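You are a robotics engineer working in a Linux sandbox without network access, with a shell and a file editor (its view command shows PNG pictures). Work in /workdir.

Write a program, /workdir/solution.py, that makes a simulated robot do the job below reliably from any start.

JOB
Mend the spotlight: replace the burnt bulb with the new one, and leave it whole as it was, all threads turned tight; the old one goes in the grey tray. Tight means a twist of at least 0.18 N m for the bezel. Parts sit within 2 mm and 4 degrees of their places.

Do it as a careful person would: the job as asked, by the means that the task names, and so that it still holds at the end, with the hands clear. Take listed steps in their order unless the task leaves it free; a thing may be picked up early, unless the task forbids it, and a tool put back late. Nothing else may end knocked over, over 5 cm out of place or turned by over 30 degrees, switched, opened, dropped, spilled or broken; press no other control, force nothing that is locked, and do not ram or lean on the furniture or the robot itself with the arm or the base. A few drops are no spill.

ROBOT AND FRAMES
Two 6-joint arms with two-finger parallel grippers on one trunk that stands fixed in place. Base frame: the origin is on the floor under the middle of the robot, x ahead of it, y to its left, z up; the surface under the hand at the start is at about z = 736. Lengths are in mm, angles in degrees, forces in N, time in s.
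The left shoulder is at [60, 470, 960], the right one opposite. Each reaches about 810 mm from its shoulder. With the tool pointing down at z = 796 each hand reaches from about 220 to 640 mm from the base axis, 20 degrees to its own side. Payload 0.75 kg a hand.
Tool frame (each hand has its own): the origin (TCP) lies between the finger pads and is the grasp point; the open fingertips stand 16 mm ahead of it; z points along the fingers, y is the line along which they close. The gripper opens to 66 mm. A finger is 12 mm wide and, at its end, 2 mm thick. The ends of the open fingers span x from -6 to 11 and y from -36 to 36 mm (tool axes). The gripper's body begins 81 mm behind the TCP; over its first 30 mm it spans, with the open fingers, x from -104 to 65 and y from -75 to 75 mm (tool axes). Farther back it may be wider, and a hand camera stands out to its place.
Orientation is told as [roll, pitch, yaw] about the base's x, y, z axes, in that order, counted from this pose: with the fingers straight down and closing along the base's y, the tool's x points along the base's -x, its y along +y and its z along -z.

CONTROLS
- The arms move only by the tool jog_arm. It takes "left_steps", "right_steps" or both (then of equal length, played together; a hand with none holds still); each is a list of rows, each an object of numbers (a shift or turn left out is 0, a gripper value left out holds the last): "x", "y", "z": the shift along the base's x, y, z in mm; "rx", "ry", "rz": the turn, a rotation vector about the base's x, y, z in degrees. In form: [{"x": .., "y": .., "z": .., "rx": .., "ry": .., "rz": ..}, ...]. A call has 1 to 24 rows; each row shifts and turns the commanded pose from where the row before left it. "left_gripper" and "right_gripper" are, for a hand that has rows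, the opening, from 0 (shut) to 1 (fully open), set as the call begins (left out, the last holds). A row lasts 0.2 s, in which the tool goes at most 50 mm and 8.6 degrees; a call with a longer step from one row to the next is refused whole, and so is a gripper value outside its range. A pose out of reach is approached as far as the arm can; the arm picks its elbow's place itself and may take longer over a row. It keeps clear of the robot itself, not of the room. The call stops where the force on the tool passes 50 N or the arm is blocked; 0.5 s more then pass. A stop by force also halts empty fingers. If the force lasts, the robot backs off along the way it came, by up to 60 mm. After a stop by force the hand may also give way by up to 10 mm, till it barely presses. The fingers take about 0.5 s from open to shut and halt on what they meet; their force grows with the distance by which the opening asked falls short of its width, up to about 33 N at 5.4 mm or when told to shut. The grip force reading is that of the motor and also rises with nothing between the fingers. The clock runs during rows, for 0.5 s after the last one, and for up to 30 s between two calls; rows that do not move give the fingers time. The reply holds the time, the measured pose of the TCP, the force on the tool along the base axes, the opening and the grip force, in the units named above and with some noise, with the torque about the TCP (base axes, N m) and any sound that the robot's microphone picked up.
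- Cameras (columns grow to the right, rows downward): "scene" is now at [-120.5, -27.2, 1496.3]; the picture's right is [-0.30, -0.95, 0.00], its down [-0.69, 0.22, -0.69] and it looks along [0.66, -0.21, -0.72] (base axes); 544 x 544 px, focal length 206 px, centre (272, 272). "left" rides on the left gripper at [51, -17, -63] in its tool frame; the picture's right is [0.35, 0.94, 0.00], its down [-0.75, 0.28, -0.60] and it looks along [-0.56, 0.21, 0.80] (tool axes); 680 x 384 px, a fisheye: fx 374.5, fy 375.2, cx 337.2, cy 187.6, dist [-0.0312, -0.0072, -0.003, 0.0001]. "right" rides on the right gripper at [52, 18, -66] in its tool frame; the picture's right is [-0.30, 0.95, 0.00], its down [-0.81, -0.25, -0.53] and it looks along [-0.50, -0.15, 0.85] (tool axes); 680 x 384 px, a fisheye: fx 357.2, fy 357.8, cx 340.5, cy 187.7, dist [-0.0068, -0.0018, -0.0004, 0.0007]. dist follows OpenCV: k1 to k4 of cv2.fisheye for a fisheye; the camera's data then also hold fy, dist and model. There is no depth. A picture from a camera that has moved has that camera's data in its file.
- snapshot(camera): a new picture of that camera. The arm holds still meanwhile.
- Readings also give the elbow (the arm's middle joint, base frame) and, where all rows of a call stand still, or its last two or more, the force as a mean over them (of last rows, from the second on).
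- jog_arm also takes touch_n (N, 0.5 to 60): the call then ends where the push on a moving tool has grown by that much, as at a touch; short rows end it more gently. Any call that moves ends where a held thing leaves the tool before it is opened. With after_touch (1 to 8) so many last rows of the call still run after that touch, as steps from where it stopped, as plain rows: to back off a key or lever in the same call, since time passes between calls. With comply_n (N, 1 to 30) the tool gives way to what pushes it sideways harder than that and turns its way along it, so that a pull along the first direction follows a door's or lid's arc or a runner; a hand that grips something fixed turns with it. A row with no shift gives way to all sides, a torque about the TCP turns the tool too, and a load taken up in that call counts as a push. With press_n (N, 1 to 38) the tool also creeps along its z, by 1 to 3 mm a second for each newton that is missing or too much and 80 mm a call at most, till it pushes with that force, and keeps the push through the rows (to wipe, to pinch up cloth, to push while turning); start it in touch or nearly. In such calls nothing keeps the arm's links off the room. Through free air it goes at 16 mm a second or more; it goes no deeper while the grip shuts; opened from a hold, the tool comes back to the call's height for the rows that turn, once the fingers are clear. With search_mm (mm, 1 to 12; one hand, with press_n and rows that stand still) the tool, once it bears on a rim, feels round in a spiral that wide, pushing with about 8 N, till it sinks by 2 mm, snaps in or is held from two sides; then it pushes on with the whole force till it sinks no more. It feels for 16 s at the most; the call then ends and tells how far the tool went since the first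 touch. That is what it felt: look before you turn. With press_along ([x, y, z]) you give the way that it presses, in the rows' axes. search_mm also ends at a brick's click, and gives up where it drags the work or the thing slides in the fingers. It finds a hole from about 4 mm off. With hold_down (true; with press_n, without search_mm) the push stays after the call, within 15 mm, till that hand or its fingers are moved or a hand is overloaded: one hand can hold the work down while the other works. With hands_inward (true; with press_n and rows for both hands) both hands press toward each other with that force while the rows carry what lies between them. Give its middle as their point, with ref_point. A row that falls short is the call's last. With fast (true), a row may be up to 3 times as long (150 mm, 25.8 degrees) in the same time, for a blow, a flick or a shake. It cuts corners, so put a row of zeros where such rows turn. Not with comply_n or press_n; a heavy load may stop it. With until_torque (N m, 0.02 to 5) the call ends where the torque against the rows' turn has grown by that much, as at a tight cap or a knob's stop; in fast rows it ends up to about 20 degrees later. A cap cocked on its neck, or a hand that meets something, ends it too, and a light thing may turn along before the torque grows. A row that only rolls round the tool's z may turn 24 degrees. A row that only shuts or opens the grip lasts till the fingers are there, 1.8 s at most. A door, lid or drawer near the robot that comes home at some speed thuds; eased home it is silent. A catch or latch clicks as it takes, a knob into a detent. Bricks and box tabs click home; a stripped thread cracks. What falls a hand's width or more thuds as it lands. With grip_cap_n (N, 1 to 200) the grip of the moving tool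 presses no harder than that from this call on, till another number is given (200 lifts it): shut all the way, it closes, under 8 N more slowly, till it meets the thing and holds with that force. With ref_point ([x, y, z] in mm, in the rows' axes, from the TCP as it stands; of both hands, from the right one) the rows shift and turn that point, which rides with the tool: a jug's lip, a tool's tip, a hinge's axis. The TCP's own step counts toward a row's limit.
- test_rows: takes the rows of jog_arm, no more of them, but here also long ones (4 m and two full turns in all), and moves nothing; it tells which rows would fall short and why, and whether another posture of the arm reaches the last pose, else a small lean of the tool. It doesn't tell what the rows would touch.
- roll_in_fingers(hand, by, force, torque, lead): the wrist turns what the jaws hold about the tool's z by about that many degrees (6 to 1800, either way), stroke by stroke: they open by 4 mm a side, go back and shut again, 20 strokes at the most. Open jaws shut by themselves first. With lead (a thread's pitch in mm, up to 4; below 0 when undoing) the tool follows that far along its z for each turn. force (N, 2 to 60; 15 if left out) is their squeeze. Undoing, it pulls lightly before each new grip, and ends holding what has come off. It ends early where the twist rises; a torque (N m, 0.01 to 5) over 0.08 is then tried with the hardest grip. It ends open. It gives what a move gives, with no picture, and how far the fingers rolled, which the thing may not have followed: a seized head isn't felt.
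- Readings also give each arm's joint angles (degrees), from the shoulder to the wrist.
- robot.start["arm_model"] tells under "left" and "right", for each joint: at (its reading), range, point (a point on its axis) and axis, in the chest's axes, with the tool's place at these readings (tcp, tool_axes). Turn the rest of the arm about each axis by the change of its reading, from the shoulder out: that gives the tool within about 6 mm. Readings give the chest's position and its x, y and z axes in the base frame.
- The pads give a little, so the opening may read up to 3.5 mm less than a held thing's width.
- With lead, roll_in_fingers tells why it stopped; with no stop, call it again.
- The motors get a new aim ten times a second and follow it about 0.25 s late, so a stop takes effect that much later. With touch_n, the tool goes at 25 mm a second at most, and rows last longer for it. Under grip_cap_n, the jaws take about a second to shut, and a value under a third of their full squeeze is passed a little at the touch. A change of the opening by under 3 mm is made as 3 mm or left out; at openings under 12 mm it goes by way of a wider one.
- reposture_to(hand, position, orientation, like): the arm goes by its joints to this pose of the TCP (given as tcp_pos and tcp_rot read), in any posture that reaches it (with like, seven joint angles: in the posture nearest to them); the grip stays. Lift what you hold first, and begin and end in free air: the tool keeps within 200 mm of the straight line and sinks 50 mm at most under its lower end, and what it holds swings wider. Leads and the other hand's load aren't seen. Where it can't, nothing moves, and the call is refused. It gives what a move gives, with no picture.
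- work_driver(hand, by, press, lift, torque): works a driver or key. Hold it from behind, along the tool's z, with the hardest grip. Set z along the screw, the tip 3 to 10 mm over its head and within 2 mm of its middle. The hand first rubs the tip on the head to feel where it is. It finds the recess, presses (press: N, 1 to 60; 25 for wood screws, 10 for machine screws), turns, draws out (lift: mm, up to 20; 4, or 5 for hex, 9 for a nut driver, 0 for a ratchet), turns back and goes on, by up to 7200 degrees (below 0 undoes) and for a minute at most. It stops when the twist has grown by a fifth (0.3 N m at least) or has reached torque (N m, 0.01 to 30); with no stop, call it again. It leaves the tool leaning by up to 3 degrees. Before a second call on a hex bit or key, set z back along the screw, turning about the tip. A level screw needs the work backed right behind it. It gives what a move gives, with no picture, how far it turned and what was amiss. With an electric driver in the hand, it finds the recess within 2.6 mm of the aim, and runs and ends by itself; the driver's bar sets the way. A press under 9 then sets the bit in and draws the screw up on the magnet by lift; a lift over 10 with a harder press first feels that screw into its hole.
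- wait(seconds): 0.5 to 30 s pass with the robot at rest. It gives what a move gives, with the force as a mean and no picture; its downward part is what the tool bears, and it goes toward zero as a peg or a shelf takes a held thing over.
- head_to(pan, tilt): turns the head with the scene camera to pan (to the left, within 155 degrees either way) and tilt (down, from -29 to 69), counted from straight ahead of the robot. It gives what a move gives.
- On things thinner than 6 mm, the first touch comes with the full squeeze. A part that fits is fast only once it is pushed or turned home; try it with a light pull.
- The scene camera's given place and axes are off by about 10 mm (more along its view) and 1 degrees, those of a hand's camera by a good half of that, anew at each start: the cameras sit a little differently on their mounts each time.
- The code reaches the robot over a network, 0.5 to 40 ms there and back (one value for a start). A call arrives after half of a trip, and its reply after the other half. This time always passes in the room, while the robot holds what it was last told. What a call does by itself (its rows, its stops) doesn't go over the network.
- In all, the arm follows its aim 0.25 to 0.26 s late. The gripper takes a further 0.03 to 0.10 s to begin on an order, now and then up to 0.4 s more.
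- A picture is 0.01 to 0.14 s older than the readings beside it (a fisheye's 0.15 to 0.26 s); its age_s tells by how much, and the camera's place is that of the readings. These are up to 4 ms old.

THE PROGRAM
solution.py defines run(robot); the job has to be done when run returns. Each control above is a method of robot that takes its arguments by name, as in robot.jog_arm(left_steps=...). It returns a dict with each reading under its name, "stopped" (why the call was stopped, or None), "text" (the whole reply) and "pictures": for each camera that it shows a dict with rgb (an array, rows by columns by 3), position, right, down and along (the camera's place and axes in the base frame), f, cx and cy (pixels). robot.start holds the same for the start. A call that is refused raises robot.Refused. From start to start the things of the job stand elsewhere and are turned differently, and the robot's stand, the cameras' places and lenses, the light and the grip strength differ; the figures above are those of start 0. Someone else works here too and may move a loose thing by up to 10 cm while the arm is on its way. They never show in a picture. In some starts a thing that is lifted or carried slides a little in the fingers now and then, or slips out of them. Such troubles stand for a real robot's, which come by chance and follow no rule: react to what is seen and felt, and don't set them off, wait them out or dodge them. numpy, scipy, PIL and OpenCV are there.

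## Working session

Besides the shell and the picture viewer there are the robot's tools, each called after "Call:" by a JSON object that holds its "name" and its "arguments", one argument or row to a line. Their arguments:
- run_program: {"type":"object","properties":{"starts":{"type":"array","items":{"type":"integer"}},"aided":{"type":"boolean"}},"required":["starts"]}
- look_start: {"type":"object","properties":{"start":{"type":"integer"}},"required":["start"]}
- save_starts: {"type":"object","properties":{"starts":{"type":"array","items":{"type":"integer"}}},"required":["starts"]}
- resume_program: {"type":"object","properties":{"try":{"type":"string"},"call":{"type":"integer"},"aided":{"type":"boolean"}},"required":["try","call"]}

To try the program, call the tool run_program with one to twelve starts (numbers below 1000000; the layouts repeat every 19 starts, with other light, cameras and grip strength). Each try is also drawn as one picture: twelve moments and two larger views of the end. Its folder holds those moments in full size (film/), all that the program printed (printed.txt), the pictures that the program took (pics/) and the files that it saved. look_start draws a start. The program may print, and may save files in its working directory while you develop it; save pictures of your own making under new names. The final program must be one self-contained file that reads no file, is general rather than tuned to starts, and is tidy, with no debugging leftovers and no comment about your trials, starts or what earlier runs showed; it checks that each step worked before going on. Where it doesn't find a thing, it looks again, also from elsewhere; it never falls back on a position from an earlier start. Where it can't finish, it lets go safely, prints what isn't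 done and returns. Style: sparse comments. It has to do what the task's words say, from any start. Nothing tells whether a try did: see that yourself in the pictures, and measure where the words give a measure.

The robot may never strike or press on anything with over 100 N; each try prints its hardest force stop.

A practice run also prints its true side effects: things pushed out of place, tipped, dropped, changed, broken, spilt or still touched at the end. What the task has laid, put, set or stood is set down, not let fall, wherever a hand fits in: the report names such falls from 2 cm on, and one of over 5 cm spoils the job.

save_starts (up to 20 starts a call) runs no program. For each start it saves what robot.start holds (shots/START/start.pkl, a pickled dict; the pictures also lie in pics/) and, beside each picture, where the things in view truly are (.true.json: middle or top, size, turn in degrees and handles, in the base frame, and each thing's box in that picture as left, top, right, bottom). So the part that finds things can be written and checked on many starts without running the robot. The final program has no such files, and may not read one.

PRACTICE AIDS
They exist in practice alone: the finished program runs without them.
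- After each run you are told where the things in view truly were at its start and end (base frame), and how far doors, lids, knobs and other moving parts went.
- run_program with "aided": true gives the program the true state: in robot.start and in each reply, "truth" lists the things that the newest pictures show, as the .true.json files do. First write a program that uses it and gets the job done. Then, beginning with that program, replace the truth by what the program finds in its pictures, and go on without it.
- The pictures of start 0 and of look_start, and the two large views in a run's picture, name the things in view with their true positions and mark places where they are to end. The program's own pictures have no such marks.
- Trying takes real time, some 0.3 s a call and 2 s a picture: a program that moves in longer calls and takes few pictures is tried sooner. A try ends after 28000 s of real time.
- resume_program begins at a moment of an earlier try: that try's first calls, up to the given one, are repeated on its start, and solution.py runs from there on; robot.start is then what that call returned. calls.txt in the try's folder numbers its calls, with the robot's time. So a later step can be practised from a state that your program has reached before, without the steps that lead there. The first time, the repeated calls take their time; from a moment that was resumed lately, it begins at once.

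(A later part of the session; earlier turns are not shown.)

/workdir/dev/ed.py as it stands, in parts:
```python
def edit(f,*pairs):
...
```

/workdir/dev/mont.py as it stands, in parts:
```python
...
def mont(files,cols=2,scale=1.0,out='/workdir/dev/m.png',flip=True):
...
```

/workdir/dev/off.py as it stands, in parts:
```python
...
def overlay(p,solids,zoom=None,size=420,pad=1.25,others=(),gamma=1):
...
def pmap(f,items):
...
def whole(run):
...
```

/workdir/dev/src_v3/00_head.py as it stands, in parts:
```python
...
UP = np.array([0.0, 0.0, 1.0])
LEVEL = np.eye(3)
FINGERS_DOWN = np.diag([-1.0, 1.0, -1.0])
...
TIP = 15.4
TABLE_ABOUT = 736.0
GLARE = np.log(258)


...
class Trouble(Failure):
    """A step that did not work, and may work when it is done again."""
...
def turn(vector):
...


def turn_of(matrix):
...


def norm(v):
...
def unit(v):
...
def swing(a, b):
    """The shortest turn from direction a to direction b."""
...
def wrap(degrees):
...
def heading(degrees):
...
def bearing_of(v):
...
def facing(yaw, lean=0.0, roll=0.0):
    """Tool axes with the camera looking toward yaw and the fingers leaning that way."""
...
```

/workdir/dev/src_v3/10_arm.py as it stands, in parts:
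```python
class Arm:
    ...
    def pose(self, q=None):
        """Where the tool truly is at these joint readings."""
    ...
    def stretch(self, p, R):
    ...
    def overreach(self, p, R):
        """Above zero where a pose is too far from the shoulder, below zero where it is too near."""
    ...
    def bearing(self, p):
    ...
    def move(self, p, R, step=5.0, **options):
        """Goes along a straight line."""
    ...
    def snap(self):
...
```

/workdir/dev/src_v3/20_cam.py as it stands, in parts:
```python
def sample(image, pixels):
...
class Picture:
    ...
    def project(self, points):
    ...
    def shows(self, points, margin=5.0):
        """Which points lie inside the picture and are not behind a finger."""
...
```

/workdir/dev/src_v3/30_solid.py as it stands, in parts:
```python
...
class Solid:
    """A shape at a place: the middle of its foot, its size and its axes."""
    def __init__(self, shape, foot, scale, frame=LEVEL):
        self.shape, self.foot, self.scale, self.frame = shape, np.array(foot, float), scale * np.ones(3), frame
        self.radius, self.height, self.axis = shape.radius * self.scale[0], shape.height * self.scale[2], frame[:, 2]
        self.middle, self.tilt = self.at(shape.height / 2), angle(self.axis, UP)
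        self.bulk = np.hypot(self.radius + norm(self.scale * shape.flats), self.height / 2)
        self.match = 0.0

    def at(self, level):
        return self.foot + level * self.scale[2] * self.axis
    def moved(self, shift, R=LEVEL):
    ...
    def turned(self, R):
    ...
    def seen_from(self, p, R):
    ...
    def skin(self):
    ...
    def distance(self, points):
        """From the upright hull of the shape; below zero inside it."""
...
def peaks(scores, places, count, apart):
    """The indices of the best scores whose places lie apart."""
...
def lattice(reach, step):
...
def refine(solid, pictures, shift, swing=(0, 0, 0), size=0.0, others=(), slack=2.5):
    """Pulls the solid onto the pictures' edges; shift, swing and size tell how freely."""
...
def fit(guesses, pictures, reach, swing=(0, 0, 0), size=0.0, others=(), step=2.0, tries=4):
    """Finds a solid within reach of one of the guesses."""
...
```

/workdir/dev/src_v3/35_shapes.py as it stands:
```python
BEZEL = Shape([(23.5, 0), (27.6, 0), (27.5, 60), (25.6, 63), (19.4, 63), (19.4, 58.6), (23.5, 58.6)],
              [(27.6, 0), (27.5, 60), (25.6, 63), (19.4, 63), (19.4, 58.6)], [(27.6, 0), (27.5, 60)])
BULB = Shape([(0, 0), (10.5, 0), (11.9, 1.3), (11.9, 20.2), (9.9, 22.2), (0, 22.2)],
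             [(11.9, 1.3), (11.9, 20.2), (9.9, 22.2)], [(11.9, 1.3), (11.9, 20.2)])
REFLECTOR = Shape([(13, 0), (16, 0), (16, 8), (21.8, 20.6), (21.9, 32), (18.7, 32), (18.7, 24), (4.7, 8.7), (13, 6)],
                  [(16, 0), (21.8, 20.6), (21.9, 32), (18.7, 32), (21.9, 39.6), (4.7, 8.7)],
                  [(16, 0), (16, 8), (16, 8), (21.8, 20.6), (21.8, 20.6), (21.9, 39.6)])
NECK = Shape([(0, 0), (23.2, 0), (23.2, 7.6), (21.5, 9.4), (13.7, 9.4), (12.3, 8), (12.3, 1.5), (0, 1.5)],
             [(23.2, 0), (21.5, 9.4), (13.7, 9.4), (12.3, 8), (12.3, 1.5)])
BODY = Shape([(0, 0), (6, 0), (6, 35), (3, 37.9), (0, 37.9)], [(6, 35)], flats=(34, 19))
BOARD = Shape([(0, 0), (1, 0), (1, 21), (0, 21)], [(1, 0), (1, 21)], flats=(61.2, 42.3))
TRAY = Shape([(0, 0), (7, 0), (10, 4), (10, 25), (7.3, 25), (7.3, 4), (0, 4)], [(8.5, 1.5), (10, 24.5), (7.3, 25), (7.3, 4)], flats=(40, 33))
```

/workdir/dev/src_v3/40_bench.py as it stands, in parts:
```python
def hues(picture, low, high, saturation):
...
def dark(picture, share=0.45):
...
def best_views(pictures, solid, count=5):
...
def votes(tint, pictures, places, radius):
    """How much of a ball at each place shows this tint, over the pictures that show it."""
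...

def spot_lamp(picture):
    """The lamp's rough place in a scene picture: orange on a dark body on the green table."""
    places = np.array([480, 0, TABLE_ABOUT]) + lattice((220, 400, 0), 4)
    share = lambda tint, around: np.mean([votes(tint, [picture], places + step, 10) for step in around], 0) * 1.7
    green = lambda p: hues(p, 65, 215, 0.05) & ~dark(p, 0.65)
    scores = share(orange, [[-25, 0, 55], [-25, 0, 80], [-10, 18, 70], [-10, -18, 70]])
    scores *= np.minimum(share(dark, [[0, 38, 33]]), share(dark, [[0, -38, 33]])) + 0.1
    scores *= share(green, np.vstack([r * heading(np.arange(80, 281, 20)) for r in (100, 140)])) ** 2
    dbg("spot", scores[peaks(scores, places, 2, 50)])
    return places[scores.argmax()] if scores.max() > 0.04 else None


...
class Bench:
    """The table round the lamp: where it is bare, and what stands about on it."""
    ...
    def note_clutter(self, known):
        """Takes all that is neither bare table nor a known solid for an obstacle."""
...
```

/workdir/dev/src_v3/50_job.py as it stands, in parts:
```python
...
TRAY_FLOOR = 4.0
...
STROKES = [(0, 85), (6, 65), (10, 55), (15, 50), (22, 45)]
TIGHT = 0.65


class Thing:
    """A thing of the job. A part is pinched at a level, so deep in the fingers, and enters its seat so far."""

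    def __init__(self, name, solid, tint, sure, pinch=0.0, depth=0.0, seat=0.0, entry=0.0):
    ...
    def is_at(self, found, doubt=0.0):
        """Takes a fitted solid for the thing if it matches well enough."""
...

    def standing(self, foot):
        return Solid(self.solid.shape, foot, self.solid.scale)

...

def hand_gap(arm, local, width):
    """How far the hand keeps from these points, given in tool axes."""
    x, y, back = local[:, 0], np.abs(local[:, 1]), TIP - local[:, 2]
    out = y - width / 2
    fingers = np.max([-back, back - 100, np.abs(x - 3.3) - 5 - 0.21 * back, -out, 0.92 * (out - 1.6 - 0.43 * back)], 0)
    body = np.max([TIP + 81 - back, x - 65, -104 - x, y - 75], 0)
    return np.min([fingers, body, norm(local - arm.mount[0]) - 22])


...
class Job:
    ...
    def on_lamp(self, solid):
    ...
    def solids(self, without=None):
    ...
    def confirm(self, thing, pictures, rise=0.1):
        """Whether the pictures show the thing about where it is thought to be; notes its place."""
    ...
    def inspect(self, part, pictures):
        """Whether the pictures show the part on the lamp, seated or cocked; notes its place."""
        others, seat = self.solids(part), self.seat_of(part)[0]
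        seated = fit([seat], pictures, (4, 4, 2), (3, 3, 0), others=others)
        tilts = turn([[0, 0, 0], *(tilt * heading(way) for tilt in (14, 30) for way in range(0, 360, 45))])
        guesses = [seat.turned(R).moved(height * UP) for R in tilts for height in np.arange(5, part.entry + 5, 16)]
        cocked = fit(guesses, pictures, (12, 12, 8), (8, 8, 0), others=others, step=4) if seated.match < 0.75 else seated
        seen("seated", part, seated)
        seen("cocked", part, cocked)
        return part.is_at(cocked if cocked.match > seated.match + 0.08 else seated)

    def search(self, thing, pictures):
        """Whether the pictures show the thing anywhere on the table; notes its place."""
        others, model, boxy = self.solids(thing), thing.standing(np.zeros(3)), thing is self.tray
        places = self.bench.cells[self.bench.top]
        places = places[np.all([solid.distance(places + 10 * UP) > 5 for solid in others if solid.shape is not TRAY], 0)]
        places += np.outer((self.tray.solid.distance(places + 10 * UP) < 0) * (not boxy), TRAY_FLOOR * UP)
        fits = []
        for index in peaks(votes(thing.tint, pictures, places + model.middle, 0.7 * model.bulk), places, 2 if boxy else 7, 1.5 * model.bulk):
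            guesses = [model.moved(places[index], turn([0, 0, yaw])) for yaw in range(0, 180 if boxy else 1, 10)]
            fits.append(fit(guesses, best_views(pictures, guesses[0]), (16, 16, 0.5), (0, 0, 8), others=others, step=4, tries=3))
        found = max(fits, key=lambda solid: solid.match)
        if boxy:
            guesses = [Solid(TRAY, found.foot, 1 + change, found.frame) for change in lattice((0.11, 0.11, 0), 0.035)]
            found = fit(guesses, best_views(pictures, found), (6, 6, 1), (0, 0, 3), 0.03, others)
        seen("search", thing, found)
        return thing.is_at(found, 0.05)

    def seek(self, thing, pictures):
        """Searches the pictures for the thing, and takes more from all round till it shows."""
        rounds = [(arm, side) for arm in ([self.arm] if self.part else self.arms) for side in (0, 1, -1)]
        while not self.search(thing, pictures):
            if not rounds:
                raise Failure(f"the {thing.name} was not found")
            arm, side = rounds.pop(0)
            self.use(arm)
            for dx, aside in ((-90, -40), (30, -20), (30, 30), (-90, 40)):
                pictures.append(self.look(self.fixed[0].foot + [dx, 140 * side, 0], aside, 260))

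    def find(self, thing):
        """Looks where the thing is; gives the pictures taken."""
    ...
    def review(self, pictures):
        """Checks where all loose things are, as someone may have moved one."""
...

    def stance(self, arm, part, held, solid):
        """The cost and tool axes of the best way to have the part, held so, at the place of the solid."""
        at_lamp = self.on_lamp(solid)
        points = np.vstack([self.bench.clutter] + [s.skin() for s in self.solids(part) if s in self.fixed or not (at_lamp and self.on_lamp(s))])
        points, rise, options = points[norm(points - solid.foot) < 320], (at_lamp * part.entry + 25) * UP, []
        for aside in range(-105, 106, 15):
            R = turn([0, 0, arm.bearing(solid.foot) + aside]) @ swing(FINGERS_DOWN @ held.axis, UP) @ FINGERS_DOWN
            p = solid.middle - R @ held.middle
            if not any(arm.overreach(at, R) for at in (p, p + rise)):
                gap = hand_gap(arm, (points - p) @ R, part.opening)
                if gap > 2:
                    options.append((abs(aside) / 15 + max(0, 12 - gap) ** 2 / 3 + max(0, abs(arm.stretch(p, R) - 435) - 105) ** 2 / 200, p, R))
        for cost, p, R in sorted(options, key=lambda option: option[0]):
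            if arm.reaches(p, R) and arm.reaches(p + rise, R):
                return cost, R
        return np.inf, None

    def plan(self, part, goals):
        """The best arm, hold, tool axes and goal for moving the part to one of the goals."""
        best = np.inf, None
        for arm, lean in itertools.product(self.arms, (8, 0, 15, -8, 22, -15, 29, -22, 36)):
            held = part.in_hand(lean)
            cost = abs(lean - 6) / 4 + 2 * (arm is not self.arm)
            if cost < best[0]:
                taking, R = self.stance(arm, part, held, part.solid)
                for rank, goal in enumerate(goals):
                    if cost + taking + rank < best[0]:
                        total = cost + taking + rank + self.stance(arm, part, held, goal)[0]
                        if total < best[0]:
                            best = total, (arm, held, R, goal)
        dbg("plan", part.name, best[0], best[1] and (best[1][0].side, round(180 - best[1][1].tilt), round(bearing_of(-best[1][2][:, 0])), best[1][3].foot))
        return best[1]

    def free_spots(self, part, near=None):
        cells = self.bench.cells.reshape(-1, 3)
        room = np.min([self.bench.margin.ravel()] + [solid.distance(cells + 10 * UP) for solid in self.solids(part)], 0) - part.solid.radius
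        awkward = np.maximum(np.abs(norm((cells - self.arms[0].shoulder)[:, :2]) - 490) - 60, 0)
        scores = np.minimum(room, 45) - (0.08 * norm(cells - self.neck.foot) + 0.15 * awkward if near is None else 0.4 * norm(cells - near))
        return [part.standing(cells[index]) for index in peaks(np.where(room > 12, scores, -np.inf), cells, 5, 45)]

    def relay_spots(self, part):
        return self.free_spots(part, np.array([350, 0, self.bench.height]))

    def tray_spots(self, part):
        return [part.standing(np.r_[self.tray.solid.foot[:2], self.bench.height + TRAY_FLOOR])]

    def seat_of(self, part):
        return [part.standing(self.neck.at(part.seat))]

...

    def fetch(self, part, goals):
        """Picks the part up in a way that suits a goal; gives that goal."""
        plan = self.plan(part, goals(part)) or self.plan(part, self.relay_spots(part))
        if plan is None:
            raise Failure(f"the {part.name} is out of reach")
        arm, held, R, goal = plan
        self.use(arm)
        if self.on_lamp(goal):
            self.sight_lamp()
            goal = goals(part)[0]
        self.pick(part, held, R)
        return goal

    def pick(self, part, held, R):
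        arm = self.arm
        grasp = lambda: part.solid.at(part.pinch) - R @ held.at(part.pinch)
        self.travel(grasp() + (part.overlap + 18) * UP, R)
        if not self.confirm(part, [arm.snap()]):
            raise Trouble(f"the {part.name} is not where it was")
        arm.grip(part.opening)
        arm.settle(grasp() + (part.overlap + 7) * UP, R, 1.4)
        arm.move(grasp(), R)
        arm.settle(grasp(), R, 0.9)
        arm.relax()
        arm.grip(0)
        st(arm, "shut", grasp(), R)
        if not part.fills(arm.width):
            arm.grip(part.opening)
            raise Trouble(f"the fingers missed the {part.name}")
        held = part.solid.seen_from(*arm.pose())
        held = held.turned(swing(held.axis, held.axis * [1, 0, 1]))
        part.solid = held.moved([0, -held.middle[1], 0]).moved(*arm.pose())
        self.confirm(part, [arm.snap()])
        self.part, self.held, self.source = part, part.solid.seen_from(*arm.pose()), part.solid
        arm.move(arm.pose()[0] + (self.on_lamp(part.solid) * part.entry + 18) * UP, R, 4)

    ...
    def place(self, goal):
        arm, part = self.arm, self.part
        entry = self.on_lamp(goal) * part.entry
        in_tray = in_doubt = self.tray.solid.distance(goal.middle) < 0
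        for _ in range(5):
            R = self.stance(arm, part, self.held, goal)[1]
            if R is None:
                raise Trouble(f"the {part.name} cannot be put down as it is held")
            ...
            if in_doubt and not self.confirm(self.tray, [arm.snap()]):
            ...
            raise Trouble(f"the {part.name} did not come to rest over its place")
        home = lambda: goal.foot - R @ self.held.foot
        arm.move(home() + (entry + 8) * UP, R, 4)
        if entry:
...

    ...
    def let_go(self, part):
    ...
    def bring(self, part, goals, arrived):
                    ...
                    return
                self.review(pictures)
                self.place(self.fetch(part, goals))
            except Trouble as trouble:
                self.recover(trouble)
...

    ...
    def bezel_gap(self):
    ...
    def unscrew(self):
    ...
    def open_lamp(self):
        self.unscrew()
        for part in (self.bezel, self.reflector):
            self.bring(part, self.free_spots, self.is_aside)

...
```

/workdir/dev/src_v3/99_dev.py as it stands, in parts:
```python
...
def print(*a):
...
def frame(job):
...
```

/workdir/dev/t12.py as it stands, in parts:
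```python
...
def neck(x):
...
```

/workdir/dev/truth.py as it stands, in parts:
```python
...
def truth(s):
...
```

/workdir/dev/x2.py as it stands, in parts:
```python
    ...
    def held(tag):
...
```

View /workdir/dev/m.png

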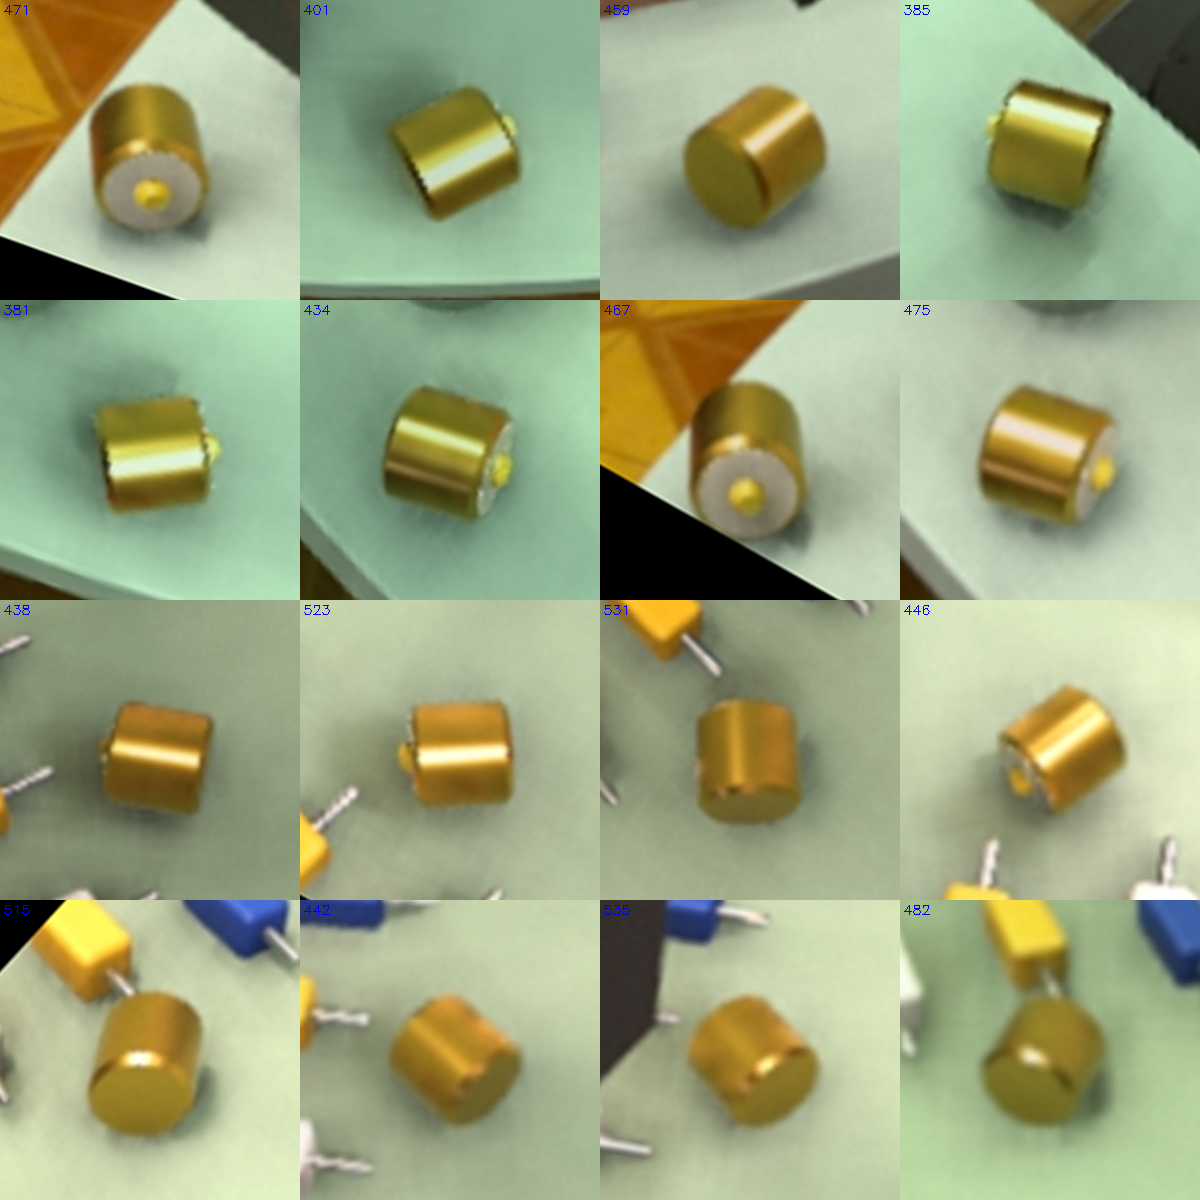

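```bash
cd /workdir/dev && cat > e1.py <<'E'
from ed import edit
edit('35_shapes.py','[(27.6, 0), (27.5, 60), (25.6, 63), (19.4, 63), (19.4, 58.6)], [','[(23.5, 0), (27.6, 0), (27.5, 60), (25.6, 63), (19.4, 63), (19.4, 58.6)], [')
edit('30_solid.py','''        self.match = 0.0

    def at''','''        self.lies, self.match = self.tilt > TOPPLE, 0.0

    def at''')
edit('00_head.py','GLARE = np.log(258)\n','TOPPLE = 47.0\nGLARE = np.log(258)\n')
edit('40_bench.py','def spot_lamp(picture):','''def white_end(bulb, pictures):
    """Above zero if a lying bulb shows white where its top is thought to be, below zero if at its foot."""
    total = 0.0
    for picture in pictures:
        toward = unit(picture.place - bulb.middle) @ bulb.axis
        face = bulb.at(BULB.height * (toward > 0)) + 7 * heading(np.arange(0, 360, 30)) @ bulb.frame.T
        total += toward ** 3 * picture.shows(face) @ (0.5 - sample(np.float32(hues(picture, 15, 75, 0.42)), picture.project(face)))
    return total


def spot_lamp(picture):''')
edit('50_job.py',
'TIGHT = 0.65\n','''TIGHT = 0.65
# How the fingers may lean against the axis of a standing and of a lying part.
LEANS = (8, 0, 15, -8, 22, -15, 29, -22, 36), (57, -57, 50, -50, 64, -64, 90, -90, 110, -110)
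# A part that was lying is set down so far short of upright, and rocks onto its foot.
ROCK = 24.0
''',
('    def standing(self, foot):','def hand_gap'),'''    def resting(self, place, tilt=0.0, yaw=0.0):
        solid = Solid(self.solid.shape, np.zeros(3), self.solid.scale, turn(yaw * UP) @ turn([0, tilt, 0]))
        return solid.moved(place - np.r_[solid.middle[:2], solid.skin()[:, 2].min()])

    def in_hand(self, lean):
        """The part in tool axes when the fingers lean so against its axis."""
        solid = self.resting(np.zeros(3)).turned(facing(0, lean).T)
        level = np.interp(abs(lean), (45, 90), (self.pinch, solid.shape.height / 2))
        return solid.moved([3.3, 0, TIP - self.depth] - solid.at(level))


''',
'''        return part.is_at(cocked if cocked.match > seated.match + 0.08 else seated)
''','''        return cocked.match > seated.match + 0.08 and part.is_at(cocked, 0.1) or part.is_at(seated)
''',
('    def search(self, thing, pictures):','    def seek('),'''    def ground(self, thing):
        """The places where the thing could rest: on the table and, for a part, on the board or in the tray."""
        places, others = self.bench.cells[self.bench.top], self.solids(thing)
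        floors = {} if thing is self.tray else {self.tray.solid: TRAY_FLOOR, **{solid: solid.height for solid in self.fixed}}
        if floors:
            places[:, 2] += np.max([level * (solid.distance(places + 10 * UP) < 0) for solid, level in floors.items()], 0)
        return places[np.all([solid.distance(places + 8 * UP) > 5 for solid in others if solid not in floors], 0)]

    def search(self, thing, pictures):
        """Whether the pictures show the thing anywhere on the table, standing or lying; notes its place."""
        others, model, places = self.solids(thing), thing.resting(np.zeros(3)), self.ground(thing)
        scores = votes(thing.tint, pictures, places + model.middle, 0.7 * model.bulk)

        def best_fit(count, tilt, yaws):
            groups = ([thing.resting(places[index], tilt, yaw) for yaw in yaws] for index in peaks(scores, places, count, 1.5 * model.bulk))
            fits = (fit(group, best_views(pictures, group[0]), (16, 16, 0.5), (0, 0, 8), others=others, step=4, tries=3) for group in groups)
            return max(fits, key=lambda solid: solid.match)

        if thing is self.tray:
            found = best_fit(2, 0, range(0, 180, 10))
            guesses = [Solid(TRAY, found.foot, 1 + change, found.frame) for change in lattice((0.11, 0.11, 0), 0.035)]
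            found = fit(guesses, best_views(pictures, found), (6, 6, 1), (0, 0, 3), 0.03, others)
        else:
            found = best_fit(7, 0, [0])
        seen("search", thing, found)
        if found.match < 0.7 and thing in (self.old, self.new, self.bezel):
            lying = best_fit(7, 90, range(0, 360, 24))
            ways = [refine(way, best_views(pictures, lying, 8), (3, 3, 0.5), (0, 0, 8), others=others) for way in (lying, lying.turned(turn(180 * UP)))]
            lying = max(ways, key=lambda way: white_end(way, pictures) if thing is self.new else way.match)
            seen("lying", thing, lying)
            if lying.match > found.match + 0.08 and thing.is_at(lying, 0.1):
                return True
        return thing.is_at(found, 0.05)

''',
('    def stance(self','        for cost, p, R in sorted'),'''    def stance(self, arm, part, held, solid):
        """The cost and tool axes of the best way to have the part, held so, at the place of the solid."""
        at_lamp, axis, out = self.on_lamp(solid), FINGERS_DOWN @ held.axis, arm.bearing(solid.foot)
        lean, asides = turn_of(swing(axis, UP)), range(-105, 106, 15)
        if solid.lies:
            way = np.sign(axis[0]) * LEVEL[0]
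            lean, asides = turn_of(swing(axis, way)), [wrap(bearing_of(solid.axis) - bearing_of(way) - out)]
        elif norm(lean) > TOPPLE:
            lean, asides = lean - ROCK * unit(lean), [] if at_lamp else asides
        points = np.vstack([self.bench.clutter] + [s.skin() for s in self.solids(part) if s in self.fixed or not (at_lamp and self.on_lamp(s))])
        points, rise, options = points[norm(points - solid.foot) < 320], (at_lamp * part.entry + 25) * UP, []
        for aside in asides:
            R = turn((out + aside) * UP) @ turn(lean) @ FINGERS_DOWN
            p = solid.middle - R @ held.middle
            if not any(arm.overreach(at, R) for at in (p, p + rise)):
                gap = hand_gap(arm, (points - p) @ R, part.opening)
                if gap > 2:
                    options.append((abs(aside) / 15 + max(0, 12 - gap) ** 2 / 3 + max(0, abs(arm.stretch(p, R) - 435) - 105) ** 2 / 200, p, R))
''',
'itertools.product(self.arms, (8, 0, 15, -8, 22, -15, 29, -22, 36)):','itertools.product(self.arms, LEANS[int(part.solid.lies)]):',
'return [part.standing(cells[index])','return [part.resting(cells[index])',
'''        return self.free_spots(part, np.array([350, 0, self.bench.height]))
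''','''        """Places that both hands reach; a part that cannot be stood up at once may be laid there."""
        spots = self.free_spots(part, np.array([350, 0, self.bench.height]))
        return spots + [part.resting(spot.foot, 90, 180) for spot in spots if part.solid.lies]
''',
'[part.standing(np.r_[self.tray','[part.resting(np.r_[self.tray',
'[part.standing(self.neck.at(part.seat))]','[part.resting(self.neck.at(part.seat))]',
'''        self.confirm(part, [arm.snap()])
        self.part, self.held, self.source = part, part.solid.seen_from(*arm.pose()), part.solid
        arm.move(arm.pose()[0] + (self.on_lamp(part.solid) * part.entry + 18) * UP, R, 4)
''','''        picture = arm.snap()
        self.confirm(part, [picture])
        self.part, self.held, self.source = part, part.solid.seen_from(*arm.pose()), part.solid
        clear = arm.pose()[0] + (self.on_lamp(part.solid) * part.entry + 18) * UP
        if self.is_on_thread(part):
            self.try_lift(picture)
        arm.move(clear, R, 4)

    def try_lift(self, before):
        """Lifts the bezel a little, and puts it back if the lamp is seen to come along."""
        p, R = self.arm.pose()
        self.arm.move(p + 12 * UP, R, 3)
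        if lifted(self, before, self.arm.snap()):
            self.arm.move(p - 3 * UP, R, 2, free=False)
            self.let_go(self.bezel)
            raise Trouble("the bezel still hangs on its thread")
''',
'''    def fetch(self, part, goals):''','''    def is_on_thread(self, part):
        return part is self.bezel and self.on_lamp(part.solid) and self.bezel_gap() < 11

    def fetch(self, part, goals):''',
'''        home = lambda: goal.foot - R @ self.held.foot
''','''        home = lambda: goal.foot - R @ self.held.foot + goal.radius * norm(np.cross(R @ self.held.axis, goal.axis)) * UP
''',
'''                    return
                self.review(pictures)
''','''                    return
                if self.is_on_thread(part):
                    self.unscrew()
                    pictures = self.find(part)
                self.review(pictures)
''',
'''        self.unscrew()
        for part in (self.bezel, self.reflector):''','''        for part in (self.bezel, self.reflector):''')
E
python3 e1.py && grep -n standing src/*.py; cat > t_ly2.py <<'E'
from off import *
import re
def mkjob(run):
    A,P,S=whole(run); job=Job.__new__(Job); job.part=None; job.arms=list(A.values())
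    job.fixed=[Solid(sh,*f) for sh,f in zip((BOARD,BODY),S['fixed'])]; job.neck=Solid(NECK,*S['fixed'][2]); size=job.neck.scale[0]
    sv=[P[k] for k in sorted(P)[:22]]; lamp=job.fixed[0].foot
    g=globals(); g['back_plane']=lambda pts,l:(l+[130,0,0],np.array([-1.,0,0]))
    job.bench=Bench(sv,None,lamp); self=job
    self.bezel = Thing("bezel", Solid(BEZEL, self.neck.foot, size), orange, 0.5, pinch=50, depth=10, seat=5.5, entry=56)
    self.reflector = Thing("reflector", Solid(REFLECTOR, self.neck.at(17.4), size), busy, 0.35, pinch=30, depth=8, seat=17.4, entry=7)
    self.old = Thing("burnt bulb", Solid(BULB, self.neck.at(1.5), size), dark, 0.35, pinch=17.5, depth=5, seat=1.5, entry=8)
    self.new = Thing("new bulb", self.old.solid, gold, 0.45, pinch=17.5, depth=5, seat=1.5, entry=8)
    self.tray = Thing("scrap tray", Solid(TRAY, lamp, 1.0), self.bench.grey, 0.4)
    job.things=[job.tray,job.new,job.bezel,job.reflector,job.old]
    def upto(call):
        for c,tag,name,foot,scale,fr,m in S['fits']:
            t=next(t for t in job.things if t.name==name)
            if c<=call and m>t.sure+.05 and tag in('confirm','search','seated'): t.solid=Solid(t.solid.shape,foot,scale,fr)
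    upto(sorted(P)[22]); job.bench.note_clutter(job.solids()); job.arm=min(job.arms,key=lambda a:a.stretch(lamp,FINGERS_DOWN)); job.arms.sort(key=lambda a:a is not job.arm)
    return job,P,S,upto
def seen(tag,t,f): print('  ',tag,t.name,f.middle,'axis',round(bearing_of(f.axis)),'m %.2f'%f.match)
if __name__=='__main__':
  for run in ('028_start209','028_start212'):
    job,P,S,upto=mkjob(run)
    Q=[p for p in P.values() if 'new bulb' in p.truth and p.truth['new bulb']['tilt']>60]; upto(Q[0].call)
    print(run,np.array(Q[-1].truth['new bulb']['centre'])+S['shift'])
    for n in (3,7):
        t=time.time(); print(job.search(job.new,Q[:n]),time.time()-t,white_end(job.new.solid,Q[:n]))
    t=time.time(); job.plan(job.new,job.seat_of(job.new)); job.plan(job.new,job.relay_spots(job.new)); print(time.time()-t)
    base=job.new.solid
    for y in range(0,360,30):
        job.new.solid=base.turned(turn(y*UP)); pl=job.plan(job.new,job.relay_spots(job.new)); print(y,pl and pl[3].lies)
    job.new.solid=base
    mont([overlay(p,job.new.solid,size=300) for p in Q[:4]],4,out=f'/workdir/dev/m_{run}.png')
  mont(['m_028_start209.png','m_028_start212.png'],1)
E
python3 t_ly2.py
```

```text
src/50_job.py:14:# How the fingers may lean against the axis of a standing and of a lying part.
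src/50_job.py:194:        """Whether the pictures show the thing anywhere on the table, standing or lying; notes its place."""Traceback (most recent call last):
  File "/workdir/dev/t_ly2.py", line 24, in <module>
    job,P,S,upto=mkjob(run)
                 ~~~~~^^^^^
  File "/workdir/dev/t_ly2.py", line 8, in mkjob
    job.bench=Bench(sv,None,lamp); self=job
              ~~~~~^^^^^^^^^^^^^^
  File "/workdir/dev/src/40_bench.py", line 91, in __init__
    self.back, self.normal = back_plane(points, lamp)
                             ~~~~~~~~~~^^^^^^^^^^^^^^
  File "/workdir/dev/src/40_bench.py", line 73, in back_plane
    points = points[(points[:, 2] > lamp[2] + 20) & (points[:, 0] > lamp[0] + 40) & (norm(points - lamp) < 400)]
                     ~~~~~~^^^^^^
TypeError: 'NoneType' object is not subscriptable
```

View /workdir/dev/m.png

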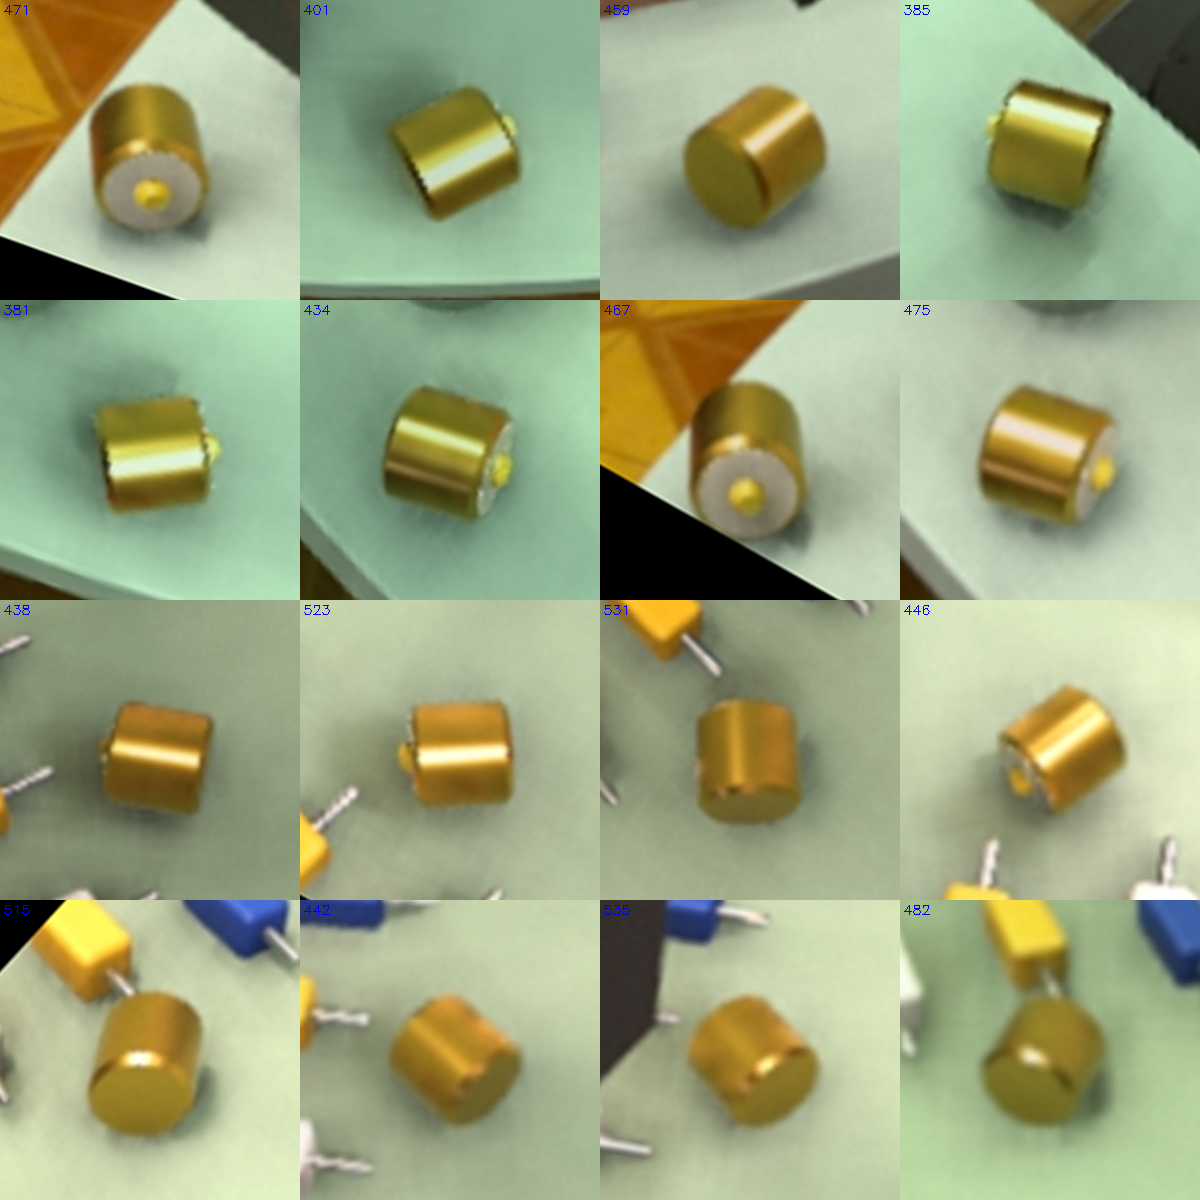

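```bash
cd /workdir/dev && sed -i "s/g=globals(); g\['back_plane'\]=/off.back_plane=/; s/^import re/import re, off/; s/^if __name__=='__main__':/off.seen=seen\nif __name__=='__main__':/" t_ly2.py && python3 t_ly2.py
```

```text
028_start209 [328.03 112.25 748.25]
   search new bulb [329.03 111.81 747.54] axis 163 m 0.33
   lying new bulb [327.37 110.86 748.39] axis -139 m 0.38
False 2.3620195388793945 11.629709490205137
   search new bulb [329.47 112.19 747.51] axis 150 m 0.35
   lying new bulb [471.88  64.54 770.8 ] axis -170 m 0.33
False 4.708321809768677 21.648922969297786
plan new bulb 1.42 ('left', 8, -53, array([483.04,  96.35, 778.05]))
plan new bulb 2.3 ('left', 15, -53, array([395.25, -20.88, 735.73]))
0.14609169960021973
plan new bulb 2.3 ('left', 15, -53, array([395.25, -20.88, 735.73]))
0 False
plan new bulb 2.3 ('left', 15, -53, array([395.25, -20.88, 735.73]))
30 False
plan new bulb 2.3 ('left', 15, -53, array([395.25, -20.88, 735.73]))
60 False
plan new bulb 2.3 ('left', 15, -53, array([395.25, -20.88, 735.73]))
90 False
plan new bulb 2.3 ('left', 15, -53, array([395.25, -20.88, 735.73]))
120 False
plan new bulb 2.3 ('left', 15, -53, array([395.25, -20.88, 735.73]))
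150 False
plan new bulb 2.3 ('left', 15, -53, array([395.25, -20.88, 735.73]))
180 False
plan new bulb 2.3 ('left', 15, -53, array([395.25, -20.88, 735.73]))
210 False
plan new bulb 2.3 ('left', 15, -53, array([395.25, -20.88, 735.73]))
240 False
plan new bulb 2.3 ('left', 15, -53, array([395.25, -20.88, 735.73]))
270 False
plan new bulb 2.3 ('left', 15, -53, array([395.25, -20.88, 735.73]))
300 False
plan new bulb 2.3 ('left', 15, -53, array([395.25, -20.88, 735.73]))
330 False
028_start212 [419.77 159.32 753.63]
   search new bulb [ 439.61 -121.69  753.21] axis -97 m 0.46
   lying new bulb [ 439.23 -123.79  754.03] axis -175 m 0.60
True 2.2008256912231445 -7.610207446383902e-05
   search new bulb [491.35 -11.7  752.82] axis -159 m 0.38
   lying new bulb [490.81 -11.82 753.59] axis 7 m 0.47
False 5.1382715702056885 -1.9843282839981575
plan new bulb inf None
plan new bulb inf None
0.08351635932922363
plan new bulb inf None
0 None
plan new bulb inf None
30 None
plan new bulb inf None
60 None
plan new bulb inf None
90 None
plan new bulb inf None
120 None
plan new bulb inf None
150 None
plan new bulb inf None
180 None
plan new bulb inf None
210 None
plan new bulb inf None
240 None
plan new bulb inf None
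270 None
plan new bulb inf None
300 None
plan new bulb inf None
330 None
```

```bash
cd /workdir/dev && cat > t_ly3.py <<'E'
from t_ly2 import *
ims=[]
for run in ('028_start209','028_start212'):
    job,P,S,upto=mkjob(run)
    Q=[p for p in P.values() if 'new bulb' in p.truth and p.truth['new bulb']['tilt']>60]; upto(Q[0].call)
    print([(t.name,t.solid.middle) for t in job.things])
    c=np.array(Q[-1].truth['new bulb']['centre'])+S['shift']; c[2]=job.bench.height
    G=[job.new.resting(c,90,y) for y in range(0,360,24)]
    V=best_views(Q[:15],G[0]); f=fit(G,V,(12,12,.5),(0,0,8),step=4,tries=3); seen('x',job.new,f); print(white_end(f,V),[(p.call,p.arm.side,round(refine(f,[p],(2,2,.1)).match,2),votes(gold,[p],f.middle[None],.7*f.bulk)*1.7) for p in V],[p.call for p in Q[:7]])
    ims+=[overlay(p,f,size=280) for p in V]
mont(ims,5)
E
python3 t_ly3.py
```

```text
[('scrap tray', array([511.81, -57.13, 747.8 ])), ('new bulb', array([376.21,  56.27, 747.47])), ('bezel', array([438.13, 244.19, 769.43])), ('reflector', array([357.97, 174.86, 756.97])), ('burnt bulb', array([512.52, -57.22, 751.64]))]
   x new bulb [327.55 110.76 748.46] axis 46 m 0.38
-0.9395992217721533 [(401, 'left', np.float64(0.35), array([0.48])), (385, 'left', np.float64(0.36), array([0.62])), (381, 'left', np.float64(0.42), array([0.48])), (434, 'left', np.float64(0.33), array([0.71])), (409, 'left', np.float64(0.41), array([0.76]))] [377, 381, 385, 389, 393, 397, 401]
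[('scrap tray', array([ 423.97, -194.53,  754.26])), ('new bulb', array([402.15, 137.82, 752.15])), ('bezel', array([355.26,  32.41, 773.6 ])), ('reflector', array([354.3 , -61.15, 761.95])), ('burnt bulb', array([ 426.16, -191.02,  757.2 ]))]
   x new bulb [417.55 157.51 752.89] axis -122 m 0.59
-5.202319898319535 [(438, 'left', np.float64(0.51), array([0.22])), (446, 'left', np.float64(0.59), array([0.11])), (442, 'left', np.float64(0.54), array([0.43])), (482, 'right', np.float64(0.68), array([0.84])), (466, 'right', np.float64(0.61), array([0.84]))] [438, 442, 446, 454, 458, 462, 466]
```

View /workdir/dev/m.png

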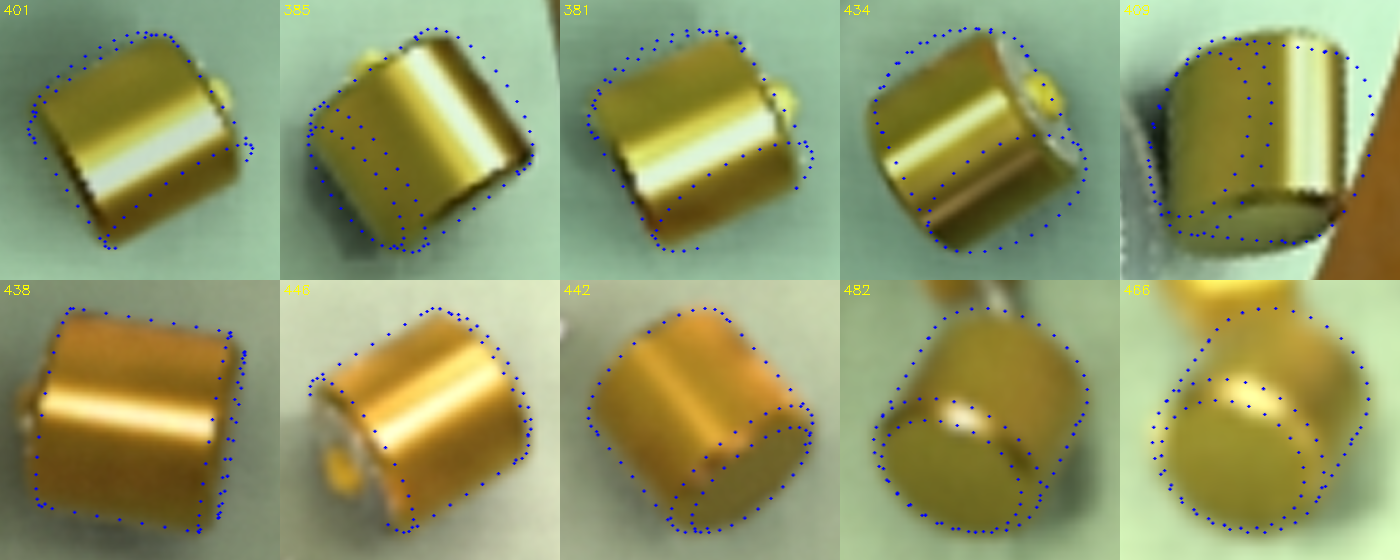

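```bash
cd /workdir/dev && cat > t_ly4.py <<'E'
from t_ly2 import *
import os
runs=sorted(os.path.basename(d) for a in('026','027','028') for d in glob.glob(f'/workdir/runs/{a}_*'))
def one(run):
    job,P,S,upto=mkjob(run); sv=[P[k] for k in sorted(P)[:22]]; true=job.new.solid.foot
    places=job.ground(job.new); model=job.new.resting(np.zeros(3)); out=[]
    for lo in (40,35,30):
        r=[]
        for V in (sv,sv[:11],sv[11:]):
            s=votes(lambda p:hues(p,lo,72,.42)&dark(p,.85),V,places+model.middle,.7*model.bulk); pk=peaks(s,places,12,1.5*model.bulk)
            d=norm(places[pk]-true); r.append('%d/%.2f'%(d.argmin() if d.min()<17 else 99,s[pk[d.argmin()]]))
        out.append(' '.join(r))
    return run+'  '+' | '.join(out)
print('\n'.join(pmap(one,runs)))
E
python3 t_ly4.py
```

```text
026_start10  0/0.53 1/0.33 0/0.60 | 0/0.53 2/0.33 0/0.60 | 2/0.53 6/0.33 0/0.60
026_start11  0/0.56 0/0.56 0/0.58 | 0/0.56 0/0.56 0/0.58 | 2/0.56 1/0.56 1/0.58
026_start12  0/0.48 0/0.64 3/0.34 | 2/0.48 0/0.64 3/0.34 | 2/0.49 0/0.64 3/0.34
026_start14  2/0.59 0/0.64 2/0.54 | 2/0.59 0/0.64 2/0.54 | 2/0.59 0/0.64 3/0.54
026_start2  0/0.51 0/0.30 0/0.65 | 0/0.54 2/0.35 0/0.65 | 2/0.54 6/0.35 5/0.65
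026_start3  0/0.62 0/0.59 0/0.58 | 2/0.62 2/0.59 2/0.58 | 2/0.62 2/0.59 2/0.58
026_start4  0/0.35 99/0.22 0/0.43 | 6/0.35 99/0.47 6/0.43 | 6/0.35 99/0.47 6/0.43
026_start5  0/0.54 0/0.38 0/0.67 | 0/0.55 1/0.39 0/0.69 | 0/0.55 2/0.39 0/0.69
026_start6  0/0.59 0/0.49 0/0.61 | 0/0.60 0/0.51 4/0.61 | 3/0.60 6/0.51 6/0.61
026_start7  0/0.33 0/0.40 0/0.32 | 3/0.33 4/0.40 2/0.37 | 7/0.33 4/0.40 7/0.37
026_start8  0/0.56 0/0.62 0/0.50 | 0/0.57 0/0.62 0/0.50 | 2/0.57 2/0.62 1/0.51
026_start9  0/0.58 0/0.54 0/0.62 | 0/0.58 0/0.54 0/0.62 | 2/0.58 2/0.54 0/0.62
027_start15  0/0.57 3/0.49 0/0.57 | 2/0.57 3/0.49 0/0.57 | 2/0.57 3/0.49 0/0.57
027_start16  0/0.33 0/0.53 0/0.43 | 0/0.37 0/0.54 0/0.49 | 2/0.37 0/0.54 1/0.50
027_start17  0/0.36 0/0.56 2/0.29 | 2/0.36 0/0.56 2/0.29 | 2/0.36 0/0.56 2/0.29
027_start18  0/0.56 0/0.56 0/0.56 | 0/0.57 0/0.58 0/0.56 | 0/0.58 0/0.58 0/0.57
027_start200  0/0.43 3/0.11 0/0.60 | 0/0.53 0/0.40 2/0.60 | 5/0.54 8/0.44 2/0.60
027_start201  0/0.61 0/0.63 0/0.58 | 0/0.61 0/0.63 0/0.58 | 0/0.61 0/0.63 0/0.58
027_start202  2/0.51 0/0.62 9/0.35 | 2/0.51 0/0.62 8/0.36 | 2/0.51 0/0.62 8/0.36
027_start203  0/0.62 0/0.63 0/0.61 | 0/0.62 0/0.63 0/0.61 | 0/0.62 1/0.63 0/0.61
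027_start204  0/0.59 0/0.65 0/0.53 | 0/0.59 0/0.65 0/0.53 | 1/0.59 3/0.65 1/0.53
027_start205  0/0.44 1/0.26 0/0.56 | 0/0.45 2/0.27 0/0.57 | 1/0.45 2/0.27 0/0.57
027_start206  2/0.34 0/0.59 2/0.41 | 2/0.34 0/0.59 2/0.41 | 2/0.34 0/0.59 2/0.41
027_start207  0/0.34 0/0.43 0/0.39 | 2/0.35 0/0.43 2/0.40 | 3/0.35 3/0.43 2/0.40
028_start208  0/0.65 0/0.64 0/0.63 | 0/0.66 0/0.66 0/0.63 | 0/0.66 0/0.67 0/0.63
028_start209  0/0.47 0/0.54 99/0.30 | 2/0.47 3/0.54 99/0.22 | 1/0.47 8/0.54 99/0.56
028_start210  0/0.52 0/0.37 5/0.60 | 6/0.53 99/0.63 5/0.61 | 6/0.53 99/0.63 5/0.61
028_start211  0/0.56 2/0.32 0/0.67 | 0/0.56 4/0.32 1/0.68 | 0/0.56 4/0.32 1/0.68
028_start212  99/0.80 99/0.93 99/0.59 | 99/0.94 99/0.93 99/0.89 | 99/0.94 99/0.93 99/0.91
028_start213  0/0.39 10/0.03 0/0.48 | 4/0.39 99/0.43 9/0.48 | 5/0.39 99/0.45 9/0.48
028_start214  0/0.63 0/0.53 0/0.68 | 0/0.66 0/0.61 0/0.68 | 0/0.67 0/0.64 0/0.69
028_start215  0/0.56 0/0.42 0/0.63 | 0/0.56 0/0.43 0/0.63 | 0/0.56 0/0.43 0/0.63
028_start216  9/0.34 1/0.52 9/0.35 | 10/0.34 2/0.53 99/0.51 | 99/0.38 2/0.53 99/0.51
028_start217  0/0.55 0/0.59 0/0.50 | 0/0.55 1/0.59 0/0.51 | 2/0.55 1/0.59 2/0.51
028_start218  2/0.58 0/0.58 2/0.62 | 2/0.58 0/0.58 2/0.62 | 1/0.58 0/0.58 2/0.62
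028_start219  1/0.40 0/0.42 0/0.62 | 2/0.40 2/0.42 0/0.62 | 2/0.40 2/0.42 0/0.62
```

```bash
cd /workdir && for s in 212 216; do grep -n "search\|PRINT" runs/028_start$s/dbg.txt | head -8; done; grep -c "search new" runs/02[67]*/dbg.txt
```

```text
8:#78 search scrap tray [ 421.6 -193.   741.5] d [ -43.2 -124.9   -0.5] tilt 0.0 m 0.43 err [-3.2 -0.3  0.3] tt 0 old
9:#95 search scrap tray [ 421.6 -193.   741.5] d [ -43.2 -124.9   -0.5] tilt 0.0 m 0.43 err [-3.2 -0.3  0.3] tt 0 
10:#111 search scrap tray [ 421.6 -193.   741.5] d [ -43.2 -124.9   -0.5] tilt 0.0 m 0.43 err [-3.2 -0.3  0.3] tt 0 
11:#128 search scrap tray [ 424.1 -191.9  742.5] d [ -40.7 -123.9    0.5] tilt 0.0 m 0.61 err [-0.7  0.7  0.7] tt 0 
12:#128 search new bulb [401.3 136.4 741. ] d [-63.5 204.1 -40.6] tilt 0.0 m 0.77 err [-1.5 -0.9 -1.1] tt 0 
108:#429 PRINT EMULATED slip new bulb 3 50 [ 2.  -0.1 48. ]
109:#431 PRINT Trying again: the held thing left the tool
113:#446 search new bulb [491.1  -8.4 742. ] d [  89.  -146.2    1. ] tilt 0.0 m 0.40 err [  71.3 -167.7    0.9] tt 90 
8:#77 search scrap tray [471.  -33.6 732.9] d [ -10.8 -142.5    0.8] tilt 0.0 m 0.70 err [-0.1 -0.9  1.9] tt 0 old
9:#77 search new bulb [376.4  61.4 732.1] d [-105.7  -47.9  -40.9] tilt 0.0 m 0.78 err [ 0.3 -0.9  1.4] tt 0 
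51:#219 PRINT EMULATED slip bezel 0 15 [-0.7  0.7 13.6]
52:#221 PRINT Trying again: the held thing left the tool
63:#254 PRINT Trying again: the left arm stopped: stopped in row 19 (left hand): the held thing left the tool; the commanded pose is now the measured one
66:#269 search bezel [359.9 -79.  732.1] d [-123.3 -189.4  -46.4] tilt 0.0 m 0.36 err [-162.2 -375.2    6.2] tt 90 
67:#285 search bezel [366.1 -63.1 732. ] d [-117.1 -173.5  -46.5] tilt 0.0 m 0.21 err [-156.  -359.3    6.1] tt 90 
68:#301 search bezel [324.3   1.6 732.1] d [-158.9 -108.8  -46.4] tilt 0.0 m 0.18 err [-197.8 -294.6    6.2] tt 90 
runs/026_start10/dbg.txt:1
runs/026_start11/dbg.txt:1
runs/026_start12/dbg.txt:1
runs/026_start14/dbg.txt:1
runs/026_start2/dbg.txt:1
runs/026_start3/dbg.txt:1
runs/026_start4/dbg.txt:1
runs/026_start5/dbg.txt:2
runs/026_start6/dbg.txt:1
runs/026_start7/dbg.txt:1
runs/026_start8/dbg.txt:1
runs/026_start9/dbg.txt:1
runs/027_start15/dbg.txt:1
runs/027_start16/dbg.txt:1
runs/027_start17/dbg.txt:1
runs/027_start18/dbg.txt:1
runs/027_start200/dbg.txt:1
runs/027_start201/dbg.txt:2
runs/027_start202/dbg.txt:1
runs/027_start203/dbg.txt:1
runs/027_start204/dbg.txt:1
runs/027_start205/dbg.txt:1
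runs/027_start206/dbg.txt:1
runs/027_start207/dbg.txt:1
```

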